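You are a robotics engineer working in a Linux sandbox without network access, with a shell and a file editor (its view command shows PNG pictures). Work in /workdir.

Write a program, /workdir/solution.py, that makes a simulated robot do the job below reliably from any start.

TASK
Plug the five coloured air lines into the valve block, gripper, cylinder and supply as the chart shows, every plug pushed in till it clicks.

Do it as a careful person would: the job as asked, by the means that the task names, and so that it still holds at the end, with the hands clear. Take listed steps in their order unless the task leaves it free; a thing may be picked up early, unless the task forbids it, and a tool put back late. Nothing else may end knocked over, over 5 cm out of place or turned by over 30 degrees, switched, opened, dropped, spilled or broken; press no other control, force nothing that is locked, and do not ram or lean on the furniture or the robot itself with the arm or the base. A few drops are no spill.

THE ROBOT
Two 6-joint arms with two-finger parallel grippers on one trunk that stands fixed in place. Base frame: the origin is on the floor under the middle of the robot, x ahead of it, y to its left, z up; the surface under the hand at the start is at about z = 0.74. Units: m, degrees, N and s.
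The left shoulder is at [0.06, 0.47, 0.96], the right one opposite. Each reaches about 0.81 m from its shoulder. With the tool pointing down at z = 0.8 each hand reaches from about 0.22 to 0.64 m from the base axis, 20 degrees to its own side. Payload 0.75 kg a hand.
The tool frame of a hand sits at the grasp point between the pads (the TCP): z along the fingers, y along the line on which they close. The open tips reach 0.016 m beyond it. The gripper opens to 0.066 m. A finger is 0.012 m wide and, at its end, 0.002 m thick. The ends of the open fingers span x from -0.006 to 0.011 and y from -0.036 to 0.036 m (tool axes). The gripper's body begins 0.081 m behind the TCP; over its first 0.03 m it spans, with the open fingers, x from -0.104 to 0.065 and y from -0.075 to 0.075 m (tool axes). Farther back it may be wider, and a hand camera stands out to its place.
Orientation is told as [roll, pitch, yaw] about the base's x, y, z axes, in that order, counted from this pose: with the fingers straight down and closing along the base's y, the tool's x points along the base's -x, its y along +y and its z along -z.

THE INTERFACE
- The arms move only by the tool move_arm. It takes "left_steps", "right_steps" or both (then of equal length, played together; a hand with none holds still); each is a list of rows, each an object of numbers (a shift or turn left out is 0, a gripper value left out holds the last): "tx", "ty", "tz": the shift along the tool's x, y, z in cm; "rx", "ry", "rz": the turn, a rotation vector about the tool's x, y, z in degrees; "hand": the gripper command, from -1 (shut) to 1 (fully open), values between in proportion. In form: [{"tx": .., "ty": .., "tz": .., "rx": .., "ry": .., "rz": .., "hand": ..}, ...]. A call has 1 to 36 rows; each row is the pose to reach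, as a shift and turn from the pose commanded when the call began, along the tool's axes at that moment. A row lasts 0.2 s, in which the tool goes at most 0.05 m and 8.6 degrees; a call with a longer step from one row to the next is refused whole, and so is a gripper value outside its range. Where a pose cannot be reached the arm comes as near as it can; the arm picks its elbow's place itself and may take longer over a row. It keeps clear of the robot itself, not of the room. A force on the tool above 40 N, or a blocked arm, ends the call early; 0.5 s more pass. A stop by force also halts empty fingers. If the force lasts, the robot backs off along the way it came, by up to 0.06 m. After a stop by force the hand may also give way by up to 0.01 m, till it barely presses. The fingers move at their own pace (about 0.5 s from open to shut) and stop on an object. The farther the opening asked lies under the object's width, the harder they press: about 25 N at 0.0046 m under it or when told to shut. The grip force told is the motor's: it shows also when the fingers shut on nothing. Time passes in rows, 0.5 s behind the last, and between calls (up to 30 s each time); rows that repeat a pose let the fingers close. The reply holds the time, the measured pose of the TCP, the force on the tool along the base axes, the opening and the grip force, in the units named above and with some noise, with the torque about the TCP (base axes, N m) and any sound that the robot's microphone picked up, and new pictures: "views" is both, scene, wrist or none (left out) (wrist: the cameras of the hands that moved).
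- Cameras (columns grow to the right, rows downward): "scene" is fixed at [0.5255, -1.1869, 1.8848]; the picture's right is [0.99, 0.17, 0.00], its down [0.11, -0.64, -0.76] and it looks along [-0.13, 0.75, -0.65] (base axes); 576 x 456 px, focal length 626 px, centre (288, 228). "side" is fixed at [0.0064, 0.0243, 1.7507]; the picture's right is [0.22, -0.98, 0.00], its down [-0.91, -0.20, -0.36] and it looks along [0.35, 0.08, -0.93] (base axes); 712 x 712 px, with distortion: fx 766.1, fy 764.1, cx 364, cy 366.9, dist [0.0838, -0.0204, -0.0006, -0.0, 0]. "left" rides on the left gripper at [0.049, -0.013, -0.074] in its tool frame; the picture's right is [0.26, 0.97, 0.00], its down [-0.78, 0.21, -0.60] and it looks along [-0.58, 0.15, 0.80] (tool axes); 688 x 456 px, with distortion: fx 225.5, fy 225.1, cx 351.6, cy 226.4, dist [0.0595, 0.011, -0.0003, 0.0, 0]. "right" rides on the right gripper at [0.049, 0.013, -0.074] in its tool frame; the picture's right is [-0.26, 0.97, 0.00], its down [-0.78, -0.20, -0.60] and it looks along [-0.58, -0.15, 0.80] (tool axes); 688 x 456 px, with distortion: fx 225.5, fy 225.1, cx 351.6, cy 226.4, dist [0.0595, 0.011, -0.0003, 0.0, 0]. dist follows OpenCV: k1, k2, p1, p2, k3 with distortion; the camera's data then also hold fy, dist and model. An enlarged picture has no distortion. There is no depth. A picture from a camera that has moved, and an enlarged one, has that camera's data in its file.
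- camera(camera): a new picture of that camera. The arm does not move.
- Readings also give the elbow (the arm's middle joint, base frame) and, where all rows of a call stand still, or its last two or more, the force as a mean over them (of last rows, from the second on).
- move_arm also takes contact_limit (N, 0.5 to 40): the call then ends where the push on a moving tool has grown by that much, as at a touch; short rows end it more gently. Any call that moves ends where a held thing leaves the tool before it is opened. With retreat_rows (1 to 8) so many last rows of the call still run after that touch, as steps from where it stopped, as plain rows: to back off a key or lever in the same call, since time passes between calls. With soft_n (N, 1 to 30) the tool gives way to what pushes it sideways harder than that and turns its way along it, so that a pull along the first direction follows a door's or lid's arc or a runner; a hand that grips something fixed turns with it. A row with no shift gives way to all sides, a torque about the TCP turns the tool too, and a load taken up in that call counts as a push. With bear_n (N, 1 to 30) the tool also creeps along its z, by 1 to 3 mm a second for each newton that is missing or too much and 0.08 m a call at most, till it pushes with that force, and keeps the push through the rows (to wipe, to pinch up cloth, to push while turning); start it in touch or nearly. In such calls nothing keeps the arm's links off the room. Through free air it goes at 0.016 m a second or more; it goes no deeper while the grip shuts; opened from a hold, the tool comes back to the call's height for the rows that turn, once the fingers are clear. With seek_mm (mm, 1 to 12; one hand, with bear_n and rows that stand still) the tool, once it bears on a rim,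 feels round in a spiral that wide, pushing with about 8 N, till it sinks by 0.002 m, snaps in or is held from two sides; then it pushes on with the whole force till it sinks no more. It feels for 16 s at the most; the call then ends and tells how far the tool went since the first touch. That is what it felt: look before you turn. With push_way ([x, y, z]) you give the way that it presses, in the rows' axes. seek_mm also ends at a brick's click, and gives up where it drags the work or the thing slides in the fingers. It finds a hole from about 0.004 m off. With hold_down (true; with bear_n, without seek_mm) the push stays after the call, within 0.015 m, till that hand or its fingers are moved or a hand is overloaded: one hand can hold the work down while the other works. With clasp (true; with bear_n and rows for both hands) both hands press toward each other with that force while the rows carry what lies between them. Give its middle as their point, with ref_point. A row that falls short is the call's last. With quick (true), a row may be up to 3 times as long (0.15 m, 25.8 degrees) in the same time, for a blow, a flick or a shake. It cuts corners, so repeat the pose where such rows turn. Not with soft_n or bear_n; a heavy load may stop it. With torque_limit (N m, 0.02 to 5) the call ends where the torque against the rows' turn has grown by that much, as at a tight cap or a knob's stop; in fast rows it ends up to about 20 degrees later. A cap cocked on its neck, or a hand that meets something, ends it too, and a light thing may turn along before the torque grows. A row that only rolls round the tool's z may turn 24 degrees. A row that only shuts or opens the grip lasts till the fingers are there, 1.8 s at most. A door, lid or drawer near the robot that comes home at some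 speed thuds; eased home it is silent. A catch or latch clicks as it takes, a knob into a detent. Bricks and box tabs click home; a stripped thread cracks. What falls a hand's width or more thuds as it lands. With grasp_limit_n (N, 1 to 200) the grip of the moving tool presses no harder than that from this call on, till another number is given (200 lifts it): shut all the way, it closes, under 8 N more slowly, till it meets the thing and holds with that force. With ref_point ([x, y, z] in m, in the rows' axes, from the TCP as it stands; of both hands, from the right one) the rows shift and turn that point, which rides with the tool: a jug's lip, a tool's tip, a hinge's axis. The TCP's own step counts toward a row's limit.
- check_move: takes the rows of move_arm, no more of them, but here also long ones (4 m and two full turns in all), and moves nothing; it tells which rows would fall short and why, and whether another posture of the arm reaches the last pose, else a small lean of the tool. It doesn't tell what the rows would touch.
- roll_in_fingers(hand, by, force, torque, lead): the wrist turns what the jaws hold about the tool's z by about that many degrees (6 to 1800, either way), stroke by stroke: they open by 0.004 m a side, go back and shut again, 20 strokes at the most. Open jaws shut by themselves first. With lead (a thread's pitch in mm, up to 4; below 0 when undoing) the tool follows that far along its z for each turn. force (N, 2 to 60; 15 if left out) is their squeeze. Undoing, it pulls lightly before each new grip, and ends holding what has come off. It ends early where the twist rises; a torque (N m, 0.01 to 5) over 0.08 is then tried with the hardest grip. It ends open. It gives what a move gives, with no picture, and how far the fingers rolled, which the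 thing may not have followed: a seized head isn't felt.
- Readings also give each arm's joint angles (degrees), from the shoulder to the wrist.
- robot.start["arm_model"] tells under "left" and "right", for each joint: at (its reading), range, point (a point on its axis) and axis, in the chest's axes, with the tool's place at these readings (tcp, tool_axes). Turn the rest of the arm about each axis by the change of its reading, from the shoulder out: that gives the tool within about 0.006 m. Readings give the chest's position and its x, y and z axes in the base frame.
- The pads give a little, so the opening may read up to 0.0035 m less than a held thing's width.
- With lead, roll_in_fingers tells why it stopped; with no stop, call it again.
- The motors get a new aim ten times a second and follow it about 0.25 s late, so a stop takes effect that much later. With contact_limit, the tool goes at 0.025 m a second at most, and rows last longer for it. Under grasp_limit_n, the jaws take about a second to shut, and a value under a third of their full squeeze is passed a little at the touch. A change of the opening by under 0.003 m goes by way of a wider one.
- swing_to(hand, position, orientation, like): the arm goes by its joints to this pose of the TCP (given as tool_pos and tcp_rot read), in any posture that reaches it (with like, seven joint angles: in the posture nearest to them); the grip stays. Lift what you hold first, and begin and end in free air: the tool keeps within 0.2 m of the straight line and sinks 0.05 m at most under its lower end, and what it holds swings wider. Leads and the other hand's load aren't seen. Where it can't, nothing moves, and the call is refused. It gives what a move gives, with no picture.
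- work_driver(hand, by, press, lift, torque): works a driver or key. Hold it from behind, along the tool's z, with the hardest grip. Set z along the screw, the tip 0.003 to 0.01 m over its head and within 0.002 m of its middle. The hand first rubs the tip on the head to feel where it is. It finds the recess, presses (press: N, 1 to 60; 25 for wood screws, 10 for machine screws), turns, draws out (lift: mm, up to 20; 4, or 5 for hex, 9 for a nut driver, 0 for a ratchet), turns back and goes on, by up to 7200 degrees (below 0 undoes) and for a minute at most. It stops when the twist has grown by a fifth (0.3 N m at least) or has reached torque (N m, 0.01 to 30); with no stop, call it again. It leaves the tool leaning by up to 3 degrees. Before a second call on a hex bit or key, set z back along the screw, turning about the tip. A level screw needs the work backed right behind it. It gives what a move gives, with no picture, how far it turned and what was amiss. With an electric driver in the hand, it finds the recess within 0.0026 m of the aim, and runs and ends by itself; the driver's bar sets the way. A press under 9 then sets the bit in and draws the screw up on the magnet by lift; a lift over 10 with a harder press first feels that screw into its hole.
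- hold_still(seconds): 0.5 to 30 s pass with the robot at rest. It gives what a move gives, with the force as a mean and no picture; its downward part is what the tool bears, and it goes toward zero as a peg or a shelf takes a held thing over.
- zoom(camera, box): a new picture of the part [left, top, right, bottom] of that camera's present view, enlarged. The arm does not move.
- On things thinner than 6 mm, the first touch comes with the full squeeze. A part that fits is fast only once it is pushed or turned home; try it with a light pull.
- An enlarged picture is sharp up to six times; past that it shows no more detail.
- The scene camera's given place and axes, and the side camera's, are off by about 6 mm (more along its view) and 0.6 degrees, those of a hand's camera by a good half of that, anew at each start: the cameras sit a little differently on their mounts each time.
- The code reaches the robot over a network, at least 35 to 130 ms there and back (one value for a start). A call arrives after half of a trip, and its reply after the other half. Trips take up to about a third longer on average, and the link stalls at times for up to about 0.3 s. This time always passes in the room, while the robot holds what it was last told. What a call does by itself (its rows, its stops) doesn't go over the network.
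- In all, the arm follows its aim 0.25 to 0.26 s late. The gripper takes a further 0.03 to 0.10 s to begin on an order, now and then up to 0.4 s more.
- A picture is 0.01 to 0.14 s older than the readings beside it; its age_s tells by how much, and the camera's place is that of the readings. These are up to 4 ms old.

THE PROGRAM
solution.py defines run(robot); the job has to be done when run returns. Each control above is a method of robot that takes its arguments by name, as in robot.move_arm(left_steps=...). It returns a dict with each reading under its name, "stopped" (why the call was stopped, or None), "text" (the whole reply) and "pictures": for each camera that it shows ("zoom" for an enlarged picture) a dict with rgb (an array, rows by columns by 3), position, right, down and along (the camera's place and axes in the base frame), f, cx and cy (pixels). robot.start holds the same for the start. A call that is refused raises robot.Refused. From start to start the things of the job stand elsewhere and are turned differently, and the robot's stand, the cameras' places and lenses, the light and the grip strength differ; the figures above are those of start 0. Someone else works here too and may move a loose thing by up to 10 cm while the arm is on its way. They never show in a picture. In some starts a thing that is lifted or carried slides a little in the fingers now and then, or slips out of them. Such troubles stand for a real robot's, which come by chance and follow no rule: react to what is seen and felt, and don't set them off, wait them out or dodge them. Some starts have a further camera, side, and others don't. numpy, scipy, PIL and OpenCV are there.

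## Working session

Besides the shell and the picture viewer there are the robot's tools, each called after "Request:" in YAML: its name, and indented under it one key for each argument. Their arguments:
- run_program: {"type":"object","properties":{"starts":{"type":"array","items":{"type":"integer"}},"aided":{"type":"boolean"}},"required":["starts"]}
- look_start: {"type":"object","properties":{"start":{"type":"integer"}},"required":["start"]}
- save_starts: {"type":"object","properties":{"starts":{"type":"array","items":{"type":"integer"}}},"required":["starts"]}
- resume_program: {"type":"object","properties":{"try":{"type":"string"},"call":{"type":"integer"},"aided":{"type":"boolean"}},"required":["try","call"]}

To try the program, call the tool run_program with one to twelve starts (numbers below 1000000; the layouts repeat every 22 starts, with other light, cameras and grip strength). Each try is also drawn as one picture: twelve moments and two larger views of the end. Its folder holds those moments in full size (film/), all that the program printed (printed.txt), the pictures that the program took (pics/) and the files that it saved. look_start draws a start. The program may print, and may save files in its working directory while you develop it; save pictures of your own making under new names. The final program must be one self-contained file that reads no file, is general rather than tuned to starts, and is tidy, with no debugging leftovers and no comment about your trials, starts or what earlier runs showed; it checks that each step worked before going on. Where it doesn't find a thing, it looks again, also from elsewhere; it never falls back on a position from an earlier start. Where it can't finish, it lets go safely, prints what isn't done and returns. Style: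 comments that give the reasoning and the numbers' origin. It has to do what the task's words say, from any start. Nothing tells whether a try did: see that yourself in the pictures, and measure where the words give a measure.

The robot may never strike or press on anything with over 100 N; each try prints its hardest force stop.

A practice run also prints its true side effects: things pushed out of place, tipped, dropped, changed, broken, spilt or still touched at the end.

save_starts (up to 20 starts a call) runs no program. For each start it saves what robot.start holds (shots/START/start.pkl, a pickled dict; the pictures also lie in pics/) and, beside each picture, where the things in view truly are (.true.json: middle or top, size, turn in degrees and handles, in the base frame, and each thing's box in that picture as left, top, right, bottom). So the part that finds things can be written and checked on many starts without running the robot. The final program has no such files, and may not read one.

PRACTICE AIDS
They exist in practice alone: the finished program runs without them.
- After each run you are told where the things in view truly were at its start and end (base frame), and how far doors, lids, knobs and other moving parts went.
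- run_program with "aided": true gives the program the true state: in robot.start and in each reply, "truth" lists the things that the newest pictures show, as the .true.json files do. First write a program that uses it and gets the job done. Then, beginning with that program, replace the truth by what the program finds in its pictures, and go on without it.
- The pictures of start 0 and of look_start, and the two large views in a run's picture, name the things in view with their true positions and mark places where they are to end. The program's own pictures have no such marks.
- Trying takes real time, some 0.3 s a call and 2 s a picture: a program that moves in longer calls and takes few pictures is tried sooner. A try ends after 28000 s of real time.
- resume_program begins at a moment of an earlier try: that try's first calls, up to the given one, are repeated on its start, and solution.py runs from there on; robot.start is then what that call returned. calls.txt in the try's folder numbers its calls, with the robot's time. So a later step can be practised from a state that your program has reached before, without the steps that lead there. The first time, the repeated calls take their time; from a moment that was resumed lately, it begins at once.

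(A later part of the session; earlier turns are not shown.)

View /workdir/v/a.png

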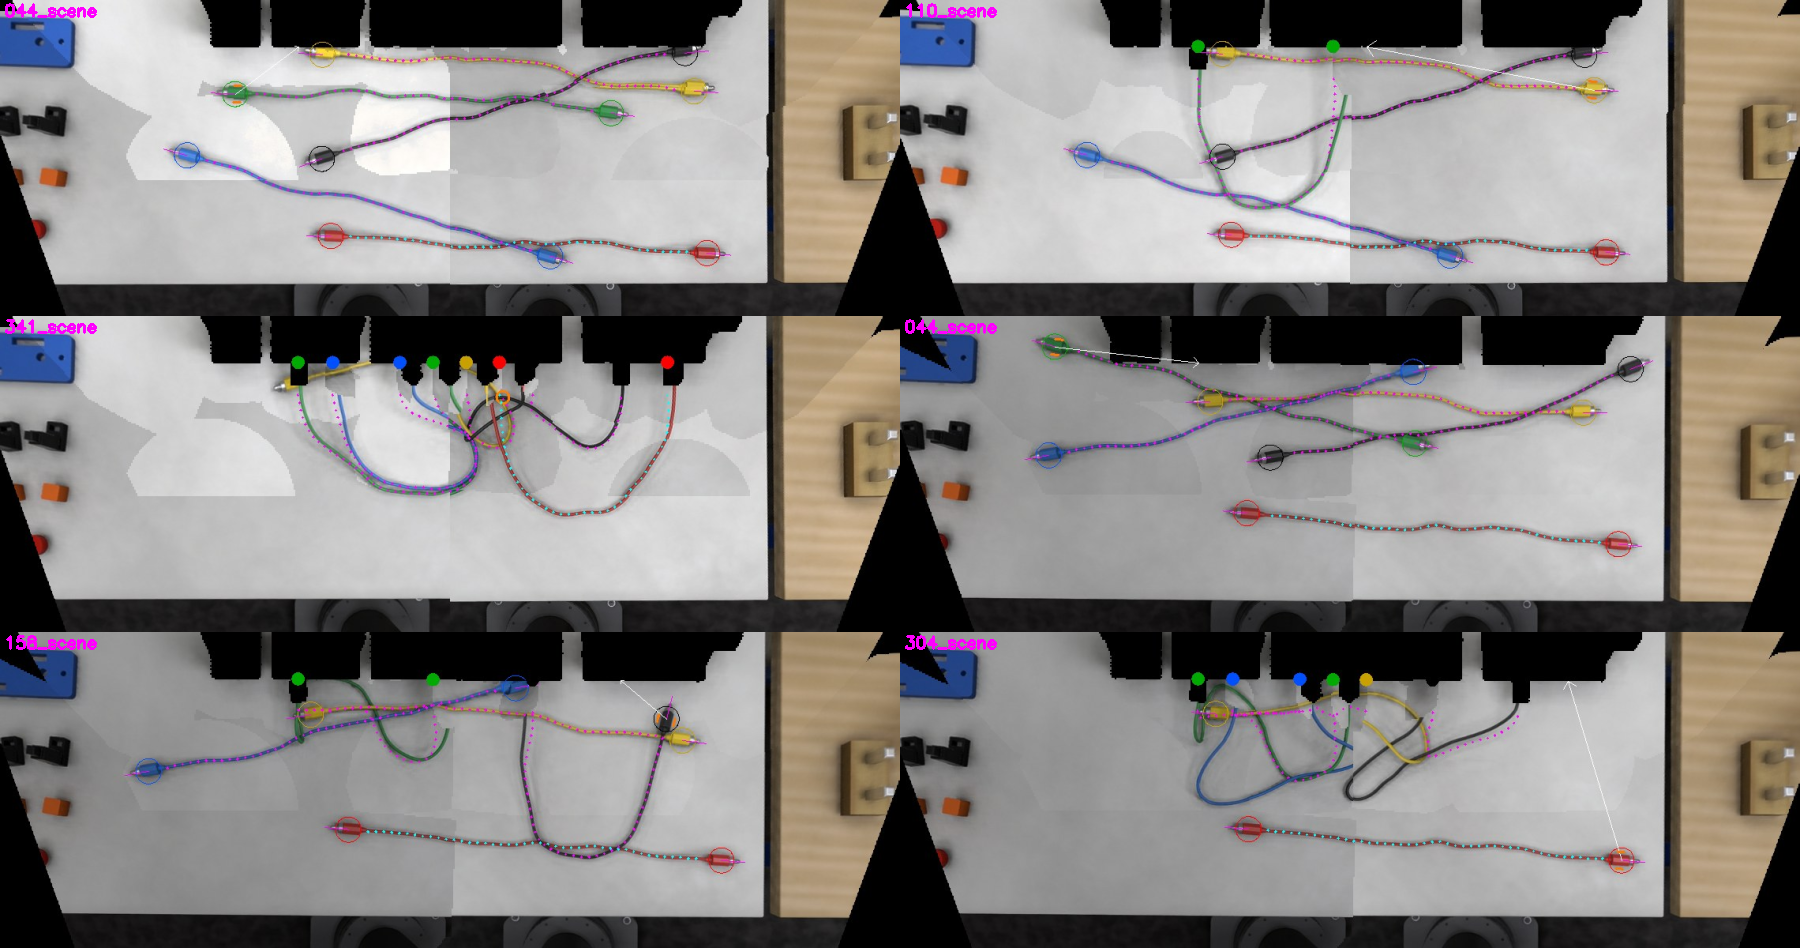

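```bash
cd /workdir && wc -l src/*.py && cat src/60_plan.py
```

```text
   13 src/00_head.py
   12 src/05_job.py
   83 src/10_arm.py
  114 src/20_view.py
  244 src/25_hand.py
   87 src/30_ports.py
   53 src/35_calibrate.py
   73 src/40_plugs.py
   64 src/45_room.py
  168 src/50_scene.py
   83 src/55_survey.py
  253 src/60_plan.py
  213 src/70_work.py
   73 src/80_run.py
 1533 total

HOVER = 0.045       # how far over a grasp the hand takes a last look
LET_GO = 0.024      # the opening that frees a plug
SEATED = -0.0135    # a seated plug's middle, from the mouth: its nipple is 9 mm deep
STAND_OFF = np.array([-0.075, 0, 0.028])    # from the mouth to where a plug is carried, over the other hoses


class Grasp:
    """A way to take a lying plug, by a point so far along its axis, or else a hose."""

    def __init__(self, arm, state, tilt, lean, width, along=0.0, hose=False):
        self.arm, self.state, self.hose = arm, state, hose
        self.tilt, self.lean, self.width, self.along = tilt, lean, width, along

    def depth(self):
        """How far the tips go past the axis: till the shut fingers' lowest corner meets the table.
        For a hose they bear on it."""
        floor, half = (-0.001, 0.003) if self.hose else (0, 0.008)
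        up = np.abs(attitude(0, self.tilt, self.lean)[2])
        return min((self.state[2] - TABLE - floor - 0.0013 - up[:2] @ [0.0078, half]) / up[2], 0.006)

    def pose(self, state=None):
        state = self.state if state is None else state
        R = attitude(state[3], self.tilt, self.lean)
        return state[:3] + self.along * plug_axes(state)[:, 0] + self.depth() * R[:, 2] - R @ TIP, R

    def hold(self):
        p, R = self.pose()
        return Hold(self.arm, np.array([*(self.state[:3] - p) @ R @ DOWN, 0, self.tilt, 0]))

    def reachable(self, state=None):
        p, R = self.pose(state)
        return self.arm.reaches(p, R) and self.arm.reaches(p - HOVER * R[:, 2], R)

    def clearance(self, room, state=None):
        p, R = self.pose(state)
        return min(room.clearance(self.arm, p - back * R[:, 2], R, self.width) for back in (0, 0.02, HOVER))

    def gap(self, balls):
        """How far these balls are from the wedge that the open fingers take up and close over."""
        p, R = self.pose()
        x, y, z = ((balls[:, :3] - p) @ R - TIP).T
        up = np.maximum(-z, 0)
        outside = np.maximum(np.maximum(x - 0.17 * up, -x - 0.37 * up) - 0.005, np.abs(y) - self.width / 2 - 0.0012 - 0.5 * up)
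        return (np.maximum(outside, z) - balls[:, 3]).min(initial=1)

    def strain(self):
        """The cost of an awkward posture."""
        return ramp(self.arm.chain.stretch(*self.pose()), 0.93, 0.985) + (self.lean / 0.35) ** 2


class Hold:
    """How a plug sits in a hand: its state in the axes that the hand has at attitude(0)."""

    def __init__(self, arm, state):
        self.arm, self.state, self.view = arm, state, None

    def pose(self, middle, yaw, lean):
        """The tool's pose that holds the plug level there."""
        axes = rz(yaw) @ rx(lean) @ plug_axes(self.state * [1, 1, 1, 1, 1, 0]).T
        return middle - axes @ self.state[:3], axes @ DOWN

    def parts(self, tool, state, parts=(BODY, SLEEVE)):
        return [tool[0] + part @ (tool[1] @ DOWN).T for part in plug_parts(state, parts)]


def lean_at_port(room, hold, port):
    """The cost and the lean with which a hand can best push a held plug into a port, or None."""
    arm, row, options = hold.arm, room.row, []
    for lean in np.radians([0, 8, -8, 16, -16, 24, -24, 32, -32, 40, -40]):
        p, R = hold.pose(row.mouth(port) + SEATED * row.axes[:, 0], row.yaw, lean)
        if arm.reaches(p, R) and arm.reaches(p + STAND_OFF, R) and arm.reaches(p - HOVER * R[:, 2], R):
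            clearance = min(room.clearance(arm, p - back * R[:, 2], R, width) for back, width in ((0, 0.013), (0, LET_GO), (0.02, LET_GO)))
            if clearance > 0.002:
                options.append((abs(lean) + ramp(arm.chain.stretch(p, R), 0.93, 0.985) + ramp(clearance, 0.006, 0.002), lean))
    return min(options, default=None)


def trailed(plug, start, goals, length):
    """Where a plug ends up when its hose is drawn, by a point so far behind it, straight to each goal."""
    plugs = np.tile(plug, (len(goals), 1))
    for t in np.linspace(0, 1, 30):
        leash = plugs - (start + t * (goals - start))
        plugs -= leash * np.maximum(1 - length / np.linalg.norm(leash, axis=1, keepdims=True).clip(1e-6), 0)
    return plugs


class Planner:
    """Chooses the next move for a scene: an end, a grasp, and a port or a place to lay it."""

    def __init__(self, scene, arms, failures):
        self.scene, self.room, self.arms, self.failures = scene, scene.room, arms, failures
        self.port_costs = {}

    def choose(self):
        """A line is finished before the next is begun, as each new loop covers more of the table.
        For the same reason those nearest the units go first, unless others lie in their way.
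        Before all that comes an end that hangs over the edge: given slack, it would run off the
        table and take other lines with it."""
        for end in itertools.chain(*self.scene.ends.values()):
            shift = end.overhang and self.shift(end)
            if shift:
                return end, *shift
        lines = []
        for colour, ends in self.scene.ends.items():
            loose = [end for end in ends if not end.port]
            if not loose:
                continue
            ways = sorted(((self.direct(end, self.scene.clutter(LINES, end)), end) for end in loose),
                          key=lambda way: way[0][0] + 10 * self.slack(way[1]) if way[0] else math.inf)
            cost = sum(way[0] if way else 8 if self.direct(end, np.zeros((0, 4))) else 2 for way, end in ways)
            cost += 30 * min(self.room.row.origin[0] - end.tail[0] for end in loose) - 25 * (len(loose) == 1)
            cost -= 20 * ramp(min(self.scene.inland[self.scene.cell(end.tail)] for end in loose), 0.025, 0.015)    # about to fall
            lines.append((cost + 10 * sum(colour == failed for failed, _ in self.failures), ways))
        for _, ways in sorted(lines, key=lambda line: line[0]):
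            way, end = ways[0]
            if way:
                return end, way[1], self.port_for(end)
            for _, end in ways:
                shift = self.shift(end)
                if shift:
                    return end, *shift
        return None

    def port_for(self, end):
        """The free port of its line; of two, the left plug gets the left one, so the hose makes no loop."""
        free = [port for port in LINES[end.colour] if port != end.other.port]
        return free[0] if end.tail[1] > end.other.tail[1] else free[-1]

    def slack(self, end):
        """How much nearer to the other end a plug gets in its port. Drawn, that end just trails,
        but a hose that is pushed shoves it anywhere, so the plug that makes less slack goes first."""
        span = lambda point: np.linalg.norm(point[:2] - end.other.tail)
        return max(span(end.tail) - span(self.room.row.mouth(self.port_for(end))), 0)

    def port_cost(self, grasp, port):
        """What it costs to take a plug so held into a port; infinite if that can't be done."""
        key = grasp.arm, grasp.tilt, grasp.along, port
        if key not in self.port_costs:
            hold = Grasp(grasp.arm, grasp.state, grasp.tilt, 0, 0.022, grasp.along).hold()
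            self.port_costs[key] = (lean_at_port(self.room, hold, port) or [math.inf])[0]
        return self.port_costs[key]

    def failed_at(self, colour, point):
        return sum(colour == failed and np.linalg.norm(place[:2] - point[:2]) < 0.015 for failed, place in self.failures)

    def plug_grasps(self, end, clutter):
        """The ways to get the fingers round a lying plug and nothing else, each with its cost."""
        if end.state is None or self.failed_at(end.colour, end.state) >= 2:
            return
        clutter = clutter[np.linalg.norm(clutter[:, :2] - end.state[:2], axis=1) < 0.07]
        for arm, tilt, lean in itertools.product(self.arms, np.radians([20, 12, 28, 36]), np.radians([0, 10, -10, 20, -20, 28, -28])):
            plain = Grasp(arm, end.state, tilt, lean, 0.022, -0.003)
            if plain.reachable():
                cost = plain.strain() + ((tilt - 0.35) / 0.28) ** 2
                for width, along in itertools.product((0.022, 0.018), (-0.003, -0.007, 0.001)):
                    grasp = Grasp(arm, end.state, tilt, lean, width, along)
                    gap = grasp.gap(clutter)
                    if gap > -0.001 and grasp.depth() > (0.0015 if along < -0.005 else -0.0015):
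                        yield cost + 0.8 * (width < 0.02) + 120 * abs(along + 0.003) + 4 * ramp(gap, 0.004, -0.001), grasp

    def hose_grasps(self, end, k):
        """Likewise for the k-th point of an end's hose."""
        point, toward = end.hose[k], end.hose[k - 2] - end.hose[k + 2]
        if point[2] > HOSE_Z + 0.001 or self.failed_at(end.colour, point):
            return
        clutter = self.scene.clutter(LINES)
        own = np.linalg.norm(clutter[:, None, :3] - end.hose[max(k - 6, 0):k + 7], axis=2).min(1) < 1e-6
        clutter = clutter[~own & (np.linalg.norm(clutter[:, :2] - point[:2], axis=1) < 0.07)]
        for arm, flip, tilt, lean in itertools.product(self.arms, (0, math.pi), np.radians([5, 20]), np.radians([0, 12, -12, 22, -22])):
            grasp = Grasp(arm, np.array([*point, math.atan2(toward[1], toward[0]) + flip, 0, 0]), tilt, lean, 0.014, hose=True)
            gap = grasp.gap(clutter)
            if gap > 0.001 and grasp.reachable():
                yield grasp.strain() + 2 * tilt + 3 * ramp(gap, 0.007, 0.001), grasp

    def cheapest(self, options):
        """Of (cost, grasp) pairs the cheapest that keeps clear of the units, or None."""
        best = None
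        for cost, grasp in sorted(options, key=lambda option: option[0]):
            if cost >= (best[0] if best else math.inf):
                break
            clearance = grasp.clearance(self.room)
            cost += 3 * ramp(clearance, 0.008, 0.002)
            if clearance > 0.002 and not (best and cost >= best[0]):
                best = cost, grasp
        return best

    def direct(self, end, clutter):
        """The cost and the grasp that best take a plug from where it lies into its port, or None."""
        port = self.port_for(end)
        return self.cheapest((cost + self.port_cost(grasp, port), grasp) for cost, grasp in self.plug_grasps(end, clutter))

    def handy(self, state, port):
        """Whether a plug that lay free there could be taken to the port with ease."""
        grasps = [Grasp(arm, state, tilt, 0, 0.022, -0.003) for arm in self.arms for tilt in np.radians([20, 28, 36])]
        return any(self.port_cost(grasp, port) < math.inf and grasp.reachable() and grasp.arm.chain.stretch(*grasp.pose()) < 0.95
                   for grasp in grasps)

    def shift(self, end):
        """How to bring a plug that is hemmed in, hidden or out of reach into the open: a grasp on
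        it or, if need be, on its hose, and the state in which that is to be laid down."""
        handles = []
        for arm in self.arms:
            best = self.cheapest(option for option in self.plug_grasps(end, self.scene.clutter(LINES, end)) if option[1].arm is arm)
            handles += [(*best, 0.0)] if best else []
        for k in range(4, len(end.hose) - 4, 3):
            options = list(self.hose_grasps(end, k))
            for arm in self.arms:
                best = self.cheapest(option for option in options if option[1].arm is arm)
                handles += [(best[0] + 2 + 0.1 * k, best[1], 0.024 + end.overhang + 0.005 * k)] if best else []
        best = None
        for cost, grasp, length in sorted(handles, key=lambda handle: handle[0]):
            if best and cost > best[0]:
                break
            goal = self.goal_for(end, grasp, length)
            if goal and not (best and cost + goal[0] > best[0]):
                best = cost + goal[0], grasp, goal[1]
        return best and best[1:]

    def goal_for(self, end, grasp, length):
        """The cost and the state to which best to move a grasp that is so far behind the plug's middle."""
        scene, row, start = self.scene, self.room.row, grasp.state[:2]
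        goals = row.world(np.array(list(itertools.product(np.arange(-0.27, -0.07, 0.015), np.arange(-0.62, 0.09, 0.015), [0]))))[:, :2]
        middle = end.tail if end.state is None else end.state[:2]
        if end.overhang:
            middle = middle + (end.overhang + 0.024) * unit(middle - end.hose[10, :2])    # as if the table went on
        direction = lambda way: np.arctan2(way[..., 1], way[..., 0])
        if grasp.hose:
            plugs = trailed(middle, start, goals, length)
            yaws = direction(plugs - goals)
            turns = wrap(yaws - direction(middle - start))
            costs = np.abs(turns)
        else:
            # Laid down pointing away from its other end, it won't be swung about by its hose.
            turns = np.repeat(np.radians([0, 40, -40, 80, -80]), len(goals))
            plugs = goals = np.tile(goals, (5, 1))
            yaws = grasp.state[3] + turns
            costs = np.abs(wrap(yaws - direction(goals - end.other.tail)))
        others = cKDTree(np.vstack([scene.clutter(set(LINES) - {end.colour})[:, :2], end.other.tail]))
        space = others.query(plugs)[0]
        back = -row.local(np.column_stack([plugs, 0 * yaws]))[:, 0]
        costs += 8 * ramp(space, 0.04, 0.012) + 3 * ramp(back, 0.09, 0.05) + 8 * np.linalg.norm(goals - start, axis=1)
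        fine = (space > 0.012) & (back > 0.05) & (np.linalg.norm(plugs - middle, axis=1) > 0.025) & (others.query(goals)[0] > 0.012)
        fine &= np.minimum(scene.inland[scene.cell(plugs)], scene.inland[scene.cell(goals)]) > 0.025
        if end.other.port:
            fine &= np.linalg.norm(goals - end.other.tail, axis=1) < HOSE - length - 0.03
        for k in np.flatnonzero(fine)[np.argsort(costs[fine])]:
            goal = np.array([*goals[k], grasp.state[2], grasp.state[3] + turns[k], 0, 0])
            if (grasp.reachable(goal) and self.handy(np.array([*plugs[k], LYING_Z, yaws[k], 0, 0]), self.port_for(end))
                    and abs(grasp.arm.joints_for(*grasp.pose(goal))[5] - grasp.arm.joints_for(*grasp.pose())[5]) < math.pi
                    and grasp.clearance(self.room, goal) > 0.005):
                return costs[k], goal
        return None
```

```bash
cd /workdir && cat src/80_run.py src/05_job.py src/00_head.py
```

```text
def make_move(planner, end, grasp, goal):
    """Take a plug or hose to its goal. If that fails, it is laid down for a new grasp."""
    room, arm = planner.room, grasp.arm
    take(room, end.colour, grasp)
    try:
        if isinstance(goal, str):
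            plug_in(room, end.colour, grasp, goal)
        else:
            height = 0.02 if grasp.hose else 0.045    # a hose is kept low, so that its plug trails
            arm.back_off(height)
            lay_down(room, grasp, goal, height)
    except Failed:
        if arm.width > 0.01:
            p, R = arm.pose()
            arm.slide(p + [-0.02, 0, 0], R, may_stop=True)
            arm.slide(p + [-0.04, 0, 0.03], R, may_stop=True)
            spot = planner.goal_for(end, grasp, 0)
            lay_down(room, grasp, spot[1] if spot else grasp.state, 0.045)
        raise


def withdraw(arm):
    """Let go of whatever is in the fingers, and draw them up till they are well over all hoses."""
    if arm.width < 0.015:
        arm.relax()
        arm.grip(0.02)
    p, R = arm.pose()
    if p[2] < TABLE + 0.09:
        arm.back_off((TABLE + 0.1 - p[2]) / -R[2, 2], may_stop=True)


def connect(arms, room):
    """Look at the table, make one move and look again, till all ten plugs are in and home."""
    failures, blanks = [], 0
    for _ in range(50):
        try:
            # Where the pictures leave nothing to do, look again from a little to each side.
            scene = Scene(survey(arms, room, (0, 0.07, -0.07)[blanks]), room)
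            room.seated = {end.port for ends in scene.ends.values() for end in ends if end.port}
            if len(room.seated) == len(PORTS):
                for port in PORTS:
                    check_seat(room, arms, port)
                if len(room.seated) == len(PORTS):
                    return
                continue
            planner = Planner(scene, arms, failures)
            move = planner.choose()
            blanks = 0 if move else blanks + 1
            if blanks == 3:
                print("Giving up, as no way is left to take the remaining plugs.")
                return
            if move:
                failures.append((move[0].colour, move[1].state))
                make_move(planner, *move)
                failures.pop()
        except Failed as why:
            print(f"Trying again, as {why}.")
        withdraw(room.working)


def run(robot):
    arms, room = [Arm(robot, side) for side in ("left", "right")], Room()
    try:
        calibrate(arms, room)
        connect(arms, room)
        room.make_way(None)
    except (Failed, robot.Refused) as why:
        print(f"Giving up, as {why}.")
        if room.working:
            withdraw(room.working)
    missing = [f"{colour} in {port}" for colour, ports in LINES.items() for port in ports if port not in room.seated]
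    print("Not done: " + ", ".join(missing) + "." if missing else "All ten plugs have clicked in and are seen to be home.")

# The ports in the order in which they stand, and in which the chart draws them, from left to
# right, each with its distance (m) along the row from the first; measured on the units.
PORTS = {"AIR": 0.0, "OPEN": 0.0786, "CLOSE": 0.1226, "A": 0.2076, "B": 0.2496, "P": 0.2916,
         "C": 0.3336, "D": 0.3756, "PUSH": 0.4866, "PULL": 0.5466}
ALONG = np.array(list(PORTS.values()))
# The chart's five lines.
LINES = {"yellow": ("AIR", "P"), "green": ("OPEN", "B"), "blue": ("CLOSE", "A"),
         "red": ("C", "PULL"), "black": ("D", "PUSH")}
TABLE = 0.740
PORT_Z = TABLE + 0.040
LYING_Z = TABLE + 0.007     # a plug is 14 mm across its flats
import copy
import functools
import itertools
import math

import cv2
import numpy as np
from scipy import ndimage, sparse
from scipy.optimize import least_squares
from scipy.sparse.csgraph import dijkstra
from scipy.spatial import cKDTree
from scipy.spatial.transform import Rotation
```

```bash
cd /workdir && cat src/50_scene.py src/55_survey.py src/45_room.py
```

```text
CELL = 0.002
HOSE = 0.43         # from sleeve to sleeve
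HOSE_Z = TABLE + 0.0025
JOINED = 6 * HOSE / CELL    # the most that the way along a whole hose may cost (see Tracer)
SLEEVE_END = 0.036  # how far a seated plug stands out of its port


class End:
    """One end of a line: in a port, lying (state), or out of sight (neither)."""

    def __init__(self, colour, tail, state=None, port=None):
        self.colour, self.tail, self.state, self.port = colour, tail[:2], state, port
        self.hose = self.other = None    # its hose from the tail on, a point every 5 mm, and the other end
        self.overhang = 0.0              # how much of the line hangs beyond the table's edge there


class Tracer:
    """Follows a hose over a scene's map of its colour, as the cheapest way: a cell costs about 1
    on the hose, 8 where something else may cover it, and 33 over bare table."""

    def __init__(self, scene, colour):
        image = scene.maps[colour]
        # Blurred, the middle of a hose reads 0.6; a patch over 26 mm wide is no hose.
        strength = ndimage.gaussian_filter(image, 0.8) / 0.6 * (ndimage.uniform_filter(image, 13) < 0.6)
        cost = (1 / (0.03 + np.maximum(strength ** 2, 0.1 * scene.busy))).ravel()
        index = np.arange(cost.size).reshape(image.shape)
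        steps = [(index[:-1], index[1:], 1), (index[:, :-1], index[:, 1:], 1),
                 (index[:-1, :-1], index[1:, 1:], 1.414), (index[:-1, 1:], index[1:, :-1], 1.414)]
        a, b = (np.concatenate([step[k].ravel() for step in steps]) for k in (0, 1))
        length = np.concatenate([np.full(step[0].size, step[2]) for step in steps])
        self.graph = sparse.csr_matrix((length * (cost[a] + cost[b]) / 2, (a, b)), (cost.size,) * 2)
        self.node = lambda point: index[scene.cell(point)]
        self.points = scene.grids[colour].reshape(-1, 3)
        pieces = ndimage.label(strength > 0.55, np.ones((3, 3)))[0].ravel()
        self.seed = self.points[(pieces == np.bincount(pieces, pieces > 0).argmax()).argmax()]    # on the longest piece

    def spread(self, start, limit):
        return dijkstra(self.graph, directed=False, indices=self.node(start), limit=limit, return_predecessors=True)

    def far_end(self, start):
        """Where the hose that begins at a point is last seen: the longest way that is not too dear."""
        total, before = self.spread(start, JOINED)
        reached = np.flatnonzero(before >= 0)
        steps = np.linalg.norm(self.points[reached] - self.points[before[reached]], axis=1)
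        length = dijkstra(sparse.csr_matrix((steps, (before[reached], reached)), self.graph.shape), indices=self.node(start))
        return self.points[reached[(length[reached] / CELL - 0.2 * total[reached]).argmax()], :2]

    def joins(self, start, end):
        return self.spread(start, JOINED)[0][self.node(end)] < JOINED

    def way(self, start, end):
        """The hose between two points, a point every 5 mm."""
        before, nodes = self.spread(start, math.inf)[1], [self.node(end)]
        while before[nodes[-1]] >= 0:
            nodes.append(before[nodes[-1]])
        points = ndimage.gaussian_filter1d(self.points[nodes[::-1]], 1.5, axis=0, mode="nearest")
        walked = np.append(0, np.cumsum(np.linalg.norm(np.diff(points, axis=0), axis=1)))
        return np.column_stack([np.interp(np.arange(0, walked[-1] + 0.002, 0.005), walked, axis) for axis in points.T])


class Scene:
    """The plugs and hoses on the table, from pictures taken high above it."""

    def __init__(self, views, room):
        self.views, self.room = views, room
        self.corner = room.row.origin[:2] + [-0.42, -0.84]
        self.places = self.corner + CELL * np.stack(np.mgrid[:240, :570], -1)
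        for view in views:
            clear = np.pad(view.seen * uncovered(view, room.solids(), 0.0003), 1).astype(np.uint8)
            view.inside = ramp(cv2.distanceTransform(clear, cv2.DIST_L2, 3)[1:-1, 1:-1], 0, 40) ** 0.5
        self.images = {colour: [coloured(view, colour) for view in views] for colour in LINES}
        self.grids, self.maps, self.sources = {}, {}, {}
        for colour, images in self.images.items():
            self.grids[colour] = self.surface(room.seated.intersection(LINES[colour]))
            self.maps[colour], self.sources[colour] = self.lay(images, self.grids[colour])
        colourless, self.source = self.lay([1 - saturation(view.rgb) for view in views], self.surface([]))
        self.busy = np.maximum(np.max(list(self.maps.values()), 0), 0.5 * (self.source < 0))
        bare = (self.busy < 0.4) & (colourless > 0.8)
        # The table is the outline of the largest bare patch. What shows beyond it doesn't lie on it.
        patches = ndimage.label(ndimage.binary_dilation(ndimage.binary_erosion(bare, iterations=2), iterations=5))[0]
        largest = bare & (patches == np.bincount(patches.ravel(), (bare & (patches > 0)).ravel()).argmax())
        table = cv2.fillConvexPoly(np.zeros(bare.shape, np.uint8), cv2.convexHull(cv2.findNonZero(largest.astype(np.uint8))), 1)
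        self.inland = ndimage.distance_transform_edt(table) * CELL
        behind, aside = np.moveaxis(room.row.local(self.surface([]))[..., :2], -1, 0)
        self.maps["black"] *= (behind < 0) | (np.abs(aside + 0.28) > 0.33)    # the units have black plates
        for image in self.maps.values():
            image *= self.inland > 0.003
            image *= ~ndimage.maximum_filter(ndimage.uniform_filter(image, 25) > 0.55, 27)    # too large for a line
        self.ends = {colour: self.find_line(colour) for colour in LINES}

    def surface(self, ports):
        """Where a hose is to be expected: on the table, but from a port it takes 130 mm to sink to it."""
        raised = np.zeros(self.places.shape[:2])
        for port in ports:
            apart = np.linalg.norm(self.places - self.room.row.mouth(port)[:2], axis=2)
            raised = np.maximum(raised, ramp(apart - SLEEVE_END, 0.13, 0))
        return np.dstack([self.places, HOSE_Z + (PORT_Z - HOSE_Z) * raised ** 2 * (3 - 2 * raised)])

    def lay(self, images, grid):
        """A map, and which picture each cell is from (-1: none): the steepest, away from any border."""
        pixels = [view.project(grid) for view in self.views]
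        merits = [sample(view.inside, at) * unit(view.place - grid)[..., 2] for view, at in zip(self.views, pixels)]
        source = np.where(np.max(merits, 0) > 0.05, np.argmax(merits, 0), -1)
        return sum(sample(image, at) * (source == k) for k, (image, at) in enumerate(zip(images, pixels))), source

    def cell(self, points):
        cells = np.round((np.asarray(points)[..., :2] - self.corner) / CELL).astype(int)
        return tuple(np.moveaxis(np.clip(cells, 0, np.array(self.source.shape) - 1), -1, 0))

    def shows_in(self, colour, port):
        """Whether the colour is where the back of a seated plug would be."""
        row = self.room.row
        spots = row.mouth(port) + np.array([[-back, side, 0] for back in (0.022, 0.027, 0.032) for side in (-0.002, 0, 0.002)]) @ row.axes.T
        return max((sample(image, view.project(spots)) * sample(view.seen, view.project(spots))).mean()
                   for view, image in zip(self.views, self.images[colour])) > 0.5

    def find_plugs(self, colour):
        """Lying plugs of a colour, the plainest first. They are where the colour is thickest."""
        thick = ndimage.gaussian_filter(self.maps[colour], 0.005 / CELL)
        peaks = np.argwhere((thick == ndimage.maximum_filter(thick, 9)) & (thick > 0.42) & (self.sources[colour] >= 0))
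        found = []
        for cell in sorted(map(tuple, peaks), key=lambda cell: -thick[cell])[:12]:
            view, image = self.views[self.sources[colour][cell]], self.images[colour][self.sources[colour][cell]]
            middle = view.on_level(view.project(self.grids[colour][cell]), LYING_Z)
            found.append(plug_near(view, image * (view.inside > 0), middle, 0.008, np.radians(np.arange(0, 360, 15))))
        plugs = []
        for state, likeness in sorted(found, key=lambda plug: -plug[1]):
            new = all(np.linalg.norm(state[:2] - other[:2]) > 0.012 for other in plugs)
            if likeness > 0.55 and new and self.inland[self.cell(state)] > 0.004:
                plugs.append(state)
        return plugs

    def find_line(self, colour):
        """The two ends of a line, or none if it doesn't show."""
        row, tracer = self.room.row, Tracer(self, colour)
        seated = [End(colour, row.mouth(port) - (SLEEVE_END + 0.004) * row.axes[:, 0], port=port)
                  for port in LINES[colour] if port in self.room.seated]
        ends = [end for end in seated if self.shows_in(colour, end.port)]
        for state in self.find_plugs(colour) if len(ends) < 2 else []:
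            end = End(colour, state[:3] - 0.024 * plug_axes(state)[:, 0], state)
            # Other small parts on the table have the same colours, but no hose.
            if np.linalg.norm(tracer.far_end(end.tail) - end.tail) > 0.07 and (not ends or tracer.joins(ends[0].tail, end.tail)):
                ends.append(end)
        # A plug that has clicked but doesn't show is taken to be hidden, unless it lies elsewhere.
        ends = (ends + [end for end in seated if end not in ends])[:2]
        while len(ends) < 2:
            ends.append(End(colour, tracer.far_end(ends[0].tail if ends else tracer.seed)))
        hose = tracer.way(ends[0].tail, ends[1].tail)
        if len(hose) < 30 and ends[0].state is None and not ends[0].port:
            return []
        ends[0].hose, ends[0].other, ends[1].hose, ends[1].other = hose, ends[1], hose[::-1], ends[0]
        for end in ends:
            if end.state is None and self.inland[self.cell(end.tail)] < 0.012:
                end.overhang = max(HOSE - 0.005 * len(hose), 0.005)
        return ends

    def clutter(self, colours, without=None):
        """Balls (x, y, z, radius) along these lines, less one end and the start of its hose."""
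        balls = [np.zeros((0, 4))]
        for ends in filter(None, map(self.ends.get, colours)):
            hose = without.hose[8:] if without in ends else ends[0].hose
            balls.append(np.column_stack([hose, np.full(len(hose), 0.0025)]))
            for end in ends:
                if end is not without and end.state is not None:
                    balls.append([[*(end.state[:3] + x * plug_axes(end.state)[:, 0]), radius]
                                  for x, radius in ((-0.019, 0.004), (-0.009, 0.007), (-0.003, 0.007), (0.004, 0.007), (0.018, 0.004))])
        return np.vstack(balls)

# Parts of a hand camera's picture (as for the left hand).
WIDE_BOX = [121, 0, 581, 215]       # all that the open fingers leave free
TABLE_BOX = [161, 0, 541, 215]
HOVER_BOX = [261, 80, 441, 210]     # round what lies 45 mm beyond the fingertips
GRIP_BOX = [258, 140, 450, 266]     # a held plug, and the port between the fingers


def find_row(arm):
    """Look for the ports from well above: the picture, and the row as it shows there."""
    for x, y, tilt in ((0.32, 0.14, 36), (0.27, 0.14, 40), (0.33, 0.24, 32), (0.33, 0.06, 32), (0.36, 0.16, 42), (0.25, 0.28, 40)):
        arm.swing(np.array([x, y * arm.own, 1.04]), attitude(-arm.own * math.radians(15), math.radians(tilt)), width=OPEN)
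        view = arm.look(WIDE_BOX)
        points = view.on_level(find_bores(view), PORT_Z)
        names = name_bores(points)
        if len(names) >= 7:    # with fewer, another part of the row may fit as well
            points = points[list(names.values())]
            return view, names, Row(points[:, 0].mean(), (points[:, 1] + ALONG[list(names)]).mean(), 0)
    raise Failed("the row of ports was not found")


def calibration_poses(arm, row, view):
    """Poses near the table that show three ports or more, each as unlike those before as can be."""
    view, random, poses = copy.copy(view), np.random.default_rng(0), []
    for back, y, z, yaw, tilt, lean in random.uniform([0.07, -0.05, 0.87, -95, 0, -30], [0.24, 0.42, 0.98, 95, 40, 30], (1500, 6)):
        p, R = np.array([row.origin[0] - back, y * arm.own, z]), attitude(*np.radians([yaw, tilt, lean]))
        if arm.reaches(p, R) and arm.chain.stretch(p, R) < 0.96:
            view.place, view.axes = arm.camera(arm.joints_for(p, R))
            pixels, rays = view.project(row.mouths), row.mouths - view.place
            plain = view.holds(pixels, 40) & (sample(view.seen, pixels + [0, 25]) > 0.9)
            if (plain & (unit(rays)[:, 0] > 0.45) & (np.linalg.norm(rays, axis=1) < 0.36)).sum() >= 3:
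                poses.append((p, R))
    joints = np.array([arm.joints_for(*pose) for pose in poses]) * [1, 2, 2, 1, 1, 1]
    apart = np.linalg.norm(joints - joints.mean(0), axis=1)
    for _ in poses:
        k = apart.argmax()
        apart = np.minimum(apart, np.linalg.norm(joints - joints[k], axis=1))
        yield poses[k]


def calibrate(arms, room):
    """Find the row of ports, and from it how far each hand truly is from its readings.

    The readings are some degrees off, which is centimetres at arm's length. The ports are a known
    pattern at a known height, so pictures of them from many postures tell those errors."""
    sightings = {}
    for arm in arms:
        arm.swing(*arm.rest, width=OPEN)
    for arm in arms:
        room.make_way(arm)
        first, names, row = find_row(arm)
        sightings[arm] = [(first, list(names), find_bores(first)[list(names.values())])]
        room.row, miss = adjust(room.row or row, sightings)
        views, poses = [first], calibration_poses(arm, room.row, first)
        for count in (7, 4, 4):
            for pose in sorted(itertools.islice(poses, count), key=lambda pose: -arm.joints_for(*pose)[5]):
                room.travel(arm, *pose)
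                view = arm.look(WIDE_BOX)
                views.append(view)
                bores = find_bores(view)
                apart = np.linalg.norm(room.row.mouths[:, None] - view.on_level(bores, PORT_Z), axis=2)
                ports = np.flatnonzero(apart.min(1, initial=1) < 0.018)    # under half their least spacing
                if len(ports):
                    sightings[arm].append((view, ports, bores[apart[ports].argmin(1)]))
                    room.row, miss = adjust(room.row, sightings)
            fingers = find_fingers(arm, views)
            room.row, miss = adjust(room.row, sightings)
            if len(sightings[arm]) >= 7 and miss < 0.0007 and fingers > 0.6:
                break


def survey(arms, room, shift=0.0):
    """Each hand looks down on its half of the table: up to the units, then at the near edge."""
    views = []
    for arm in sorted(arms, key=lambda arm: arm is not room.working):
        for back, tilt in ((0.14, 12), (0.17, -10)):
            p = room.row.world(np.array([-back, shift - ALONG[-1] / 2 + 0.2 * arm.own, 0.35]))
            R = attitude(-arm.own * math.radians(15), math.radians(tilt))    # the camera is turned so on the hand
            while arm.chain.stretch(p, R) > 0.97:
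                p += 0.01 * unit(arm.chain.shoulder - p)
            room.travel(arm, p, R, OPEN)
            views.append(arm.look(TABLE_BOX))
    return views

# The units as boxes, in mm: from and to, behind the mouths, along the row and over the table.
UNITS = np.array([
    [3, 70, -29, 29, 0, 6], [9, 56, -21, 21, 0, 71], [8, 60, -21, 21, 71, 130],     # supply and gauge
    [3, 70, 47, 154, 0, 6], [9, 56, 56, 146, 0, 71], [20, 44, 72, 129, 71, 112],    # gripper and jaws
    [3, 70, 173, 410, 0, 6], [9, 56, 183, 401, 0, 71],                              # valve block
    [14, 52, 197, 260, 71, 98], [14, 52, 323, 386, 71, 98],                         # its coils and buttons
    [3, 70, 441, 592, 0, 6], [8, 58, 446, 587, 0, 75], [24, 42, 587, 620, 30, 50],  # cylinder and rod
] + [[0, 9, 1000 * along - 9, 1000 * along + 9, 31, 49] for along in ALONG]) / 1000
# Where the hand has no business: the chart behind the units, and the next bench.
BEYOND = np.array([[105, 400, -300, 900, 0, 300], [-400, 400, 800, 1200, 0, 300]]) / 1000


class Room:
    """What a hand must not touch: the units, the plugs that are in, and the other arm."""

    def __init__(self):
        self.row = None
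        self.seated = set()     # ports whose plugs have clicked
        self.working = None     # the arm that is over the table; the other one rests

    def boxes(self):
        plugs = [[-0.04, 0, PORTS[port] - 0.008, PORTS[port] + 0.008, 0.032, 0.048] for port in self.seated]
        return np.vstack([UNITS, np.reshape(plugs, (-1, 6))])

    def solids(self):
        return [self.row.world(np.array([[x, -along, z] for x in b[:2] for along in b[2:4] for z in b[4:]]))
                for b in self.boxes()]

    def clearance(self, arm, p, R, width):
        """The hand's least distance from all that; only the fingers may come near the table."""
        fingers, rest = hand_points(round(width, 3), arm.own)
        points = self.row.local(np.vstack([fingers, rest]) @ R.T + p) * [1, -1, 1]
        boxes = np.vstack([self.boxes(), BEYOND])
        low, high = boxes[:, ::2], boxes[:, 1::2]
        near = np.maximum(low - points.max(0), points.min(0) - high).max(1) < 0.03
        outside = np.maximum(np.maximum(low[near] - points[:, None], points[:, None] - high[near]), 0)
        return min(math.sqrt((outside ** 2).sum(2).min(initial=0.03 ** 2)), points[len(fingers):, 2].min() - 0.015)

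    def make_way(self, arm):
        if self.working not in (None, arm):
            self.travel(self.working, *self.working.rest)
        self.working = arm

    def travel(self, arm, p, R, width=None):
        """Through free air: the TCP goes straight, so a held line is never stretched on the way,
        and the hand turns as its joints would by themselves, which keeps them in their ranges.
        Where that comes too near to anything, the way bows up and back."""
        self.make_way(arm)
        start, goal = arm.pose()[0], arm.joints_for(p, R)
        count = max(arm.rows_to(p, R, 0.04), int(np.abs(goal - arm.joints).max() / math.radians(9)))
        widest = max(arm.width, width or 0)
        enough = min(0.015, *(self.clearance(arm, *arm.pose(joints), widest) - 0.001 for joints in (arm.joints, goal)))
        ways = []
        for back, up in ((0, 0), (0, 0.03), (0.03, 0.03), (0.03, 0.07), (0.07, 0.07), (0.07, 0.12), (0.12, 0.12)):
            path = []
            for t in eased(count):
                even = arm.joints + t * (goal - arm.joints)
                joints = arm.joints_for(start + t * (p - start) + math.sin(math.pi * t) * np.array([-back, 0, up]), arm.pose(even)[1])
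                path.append(np.clip(even + wrap(joints - even), *arm.chain.range.T))
            ways.append((min(self.clearance(arm, *arm.pose(joints), widest) for joints in path), path))
            if ways[-1][0] > enough:
                break
        arm.follow(max(ways, key=lambda way: way[0])[1], width)
```

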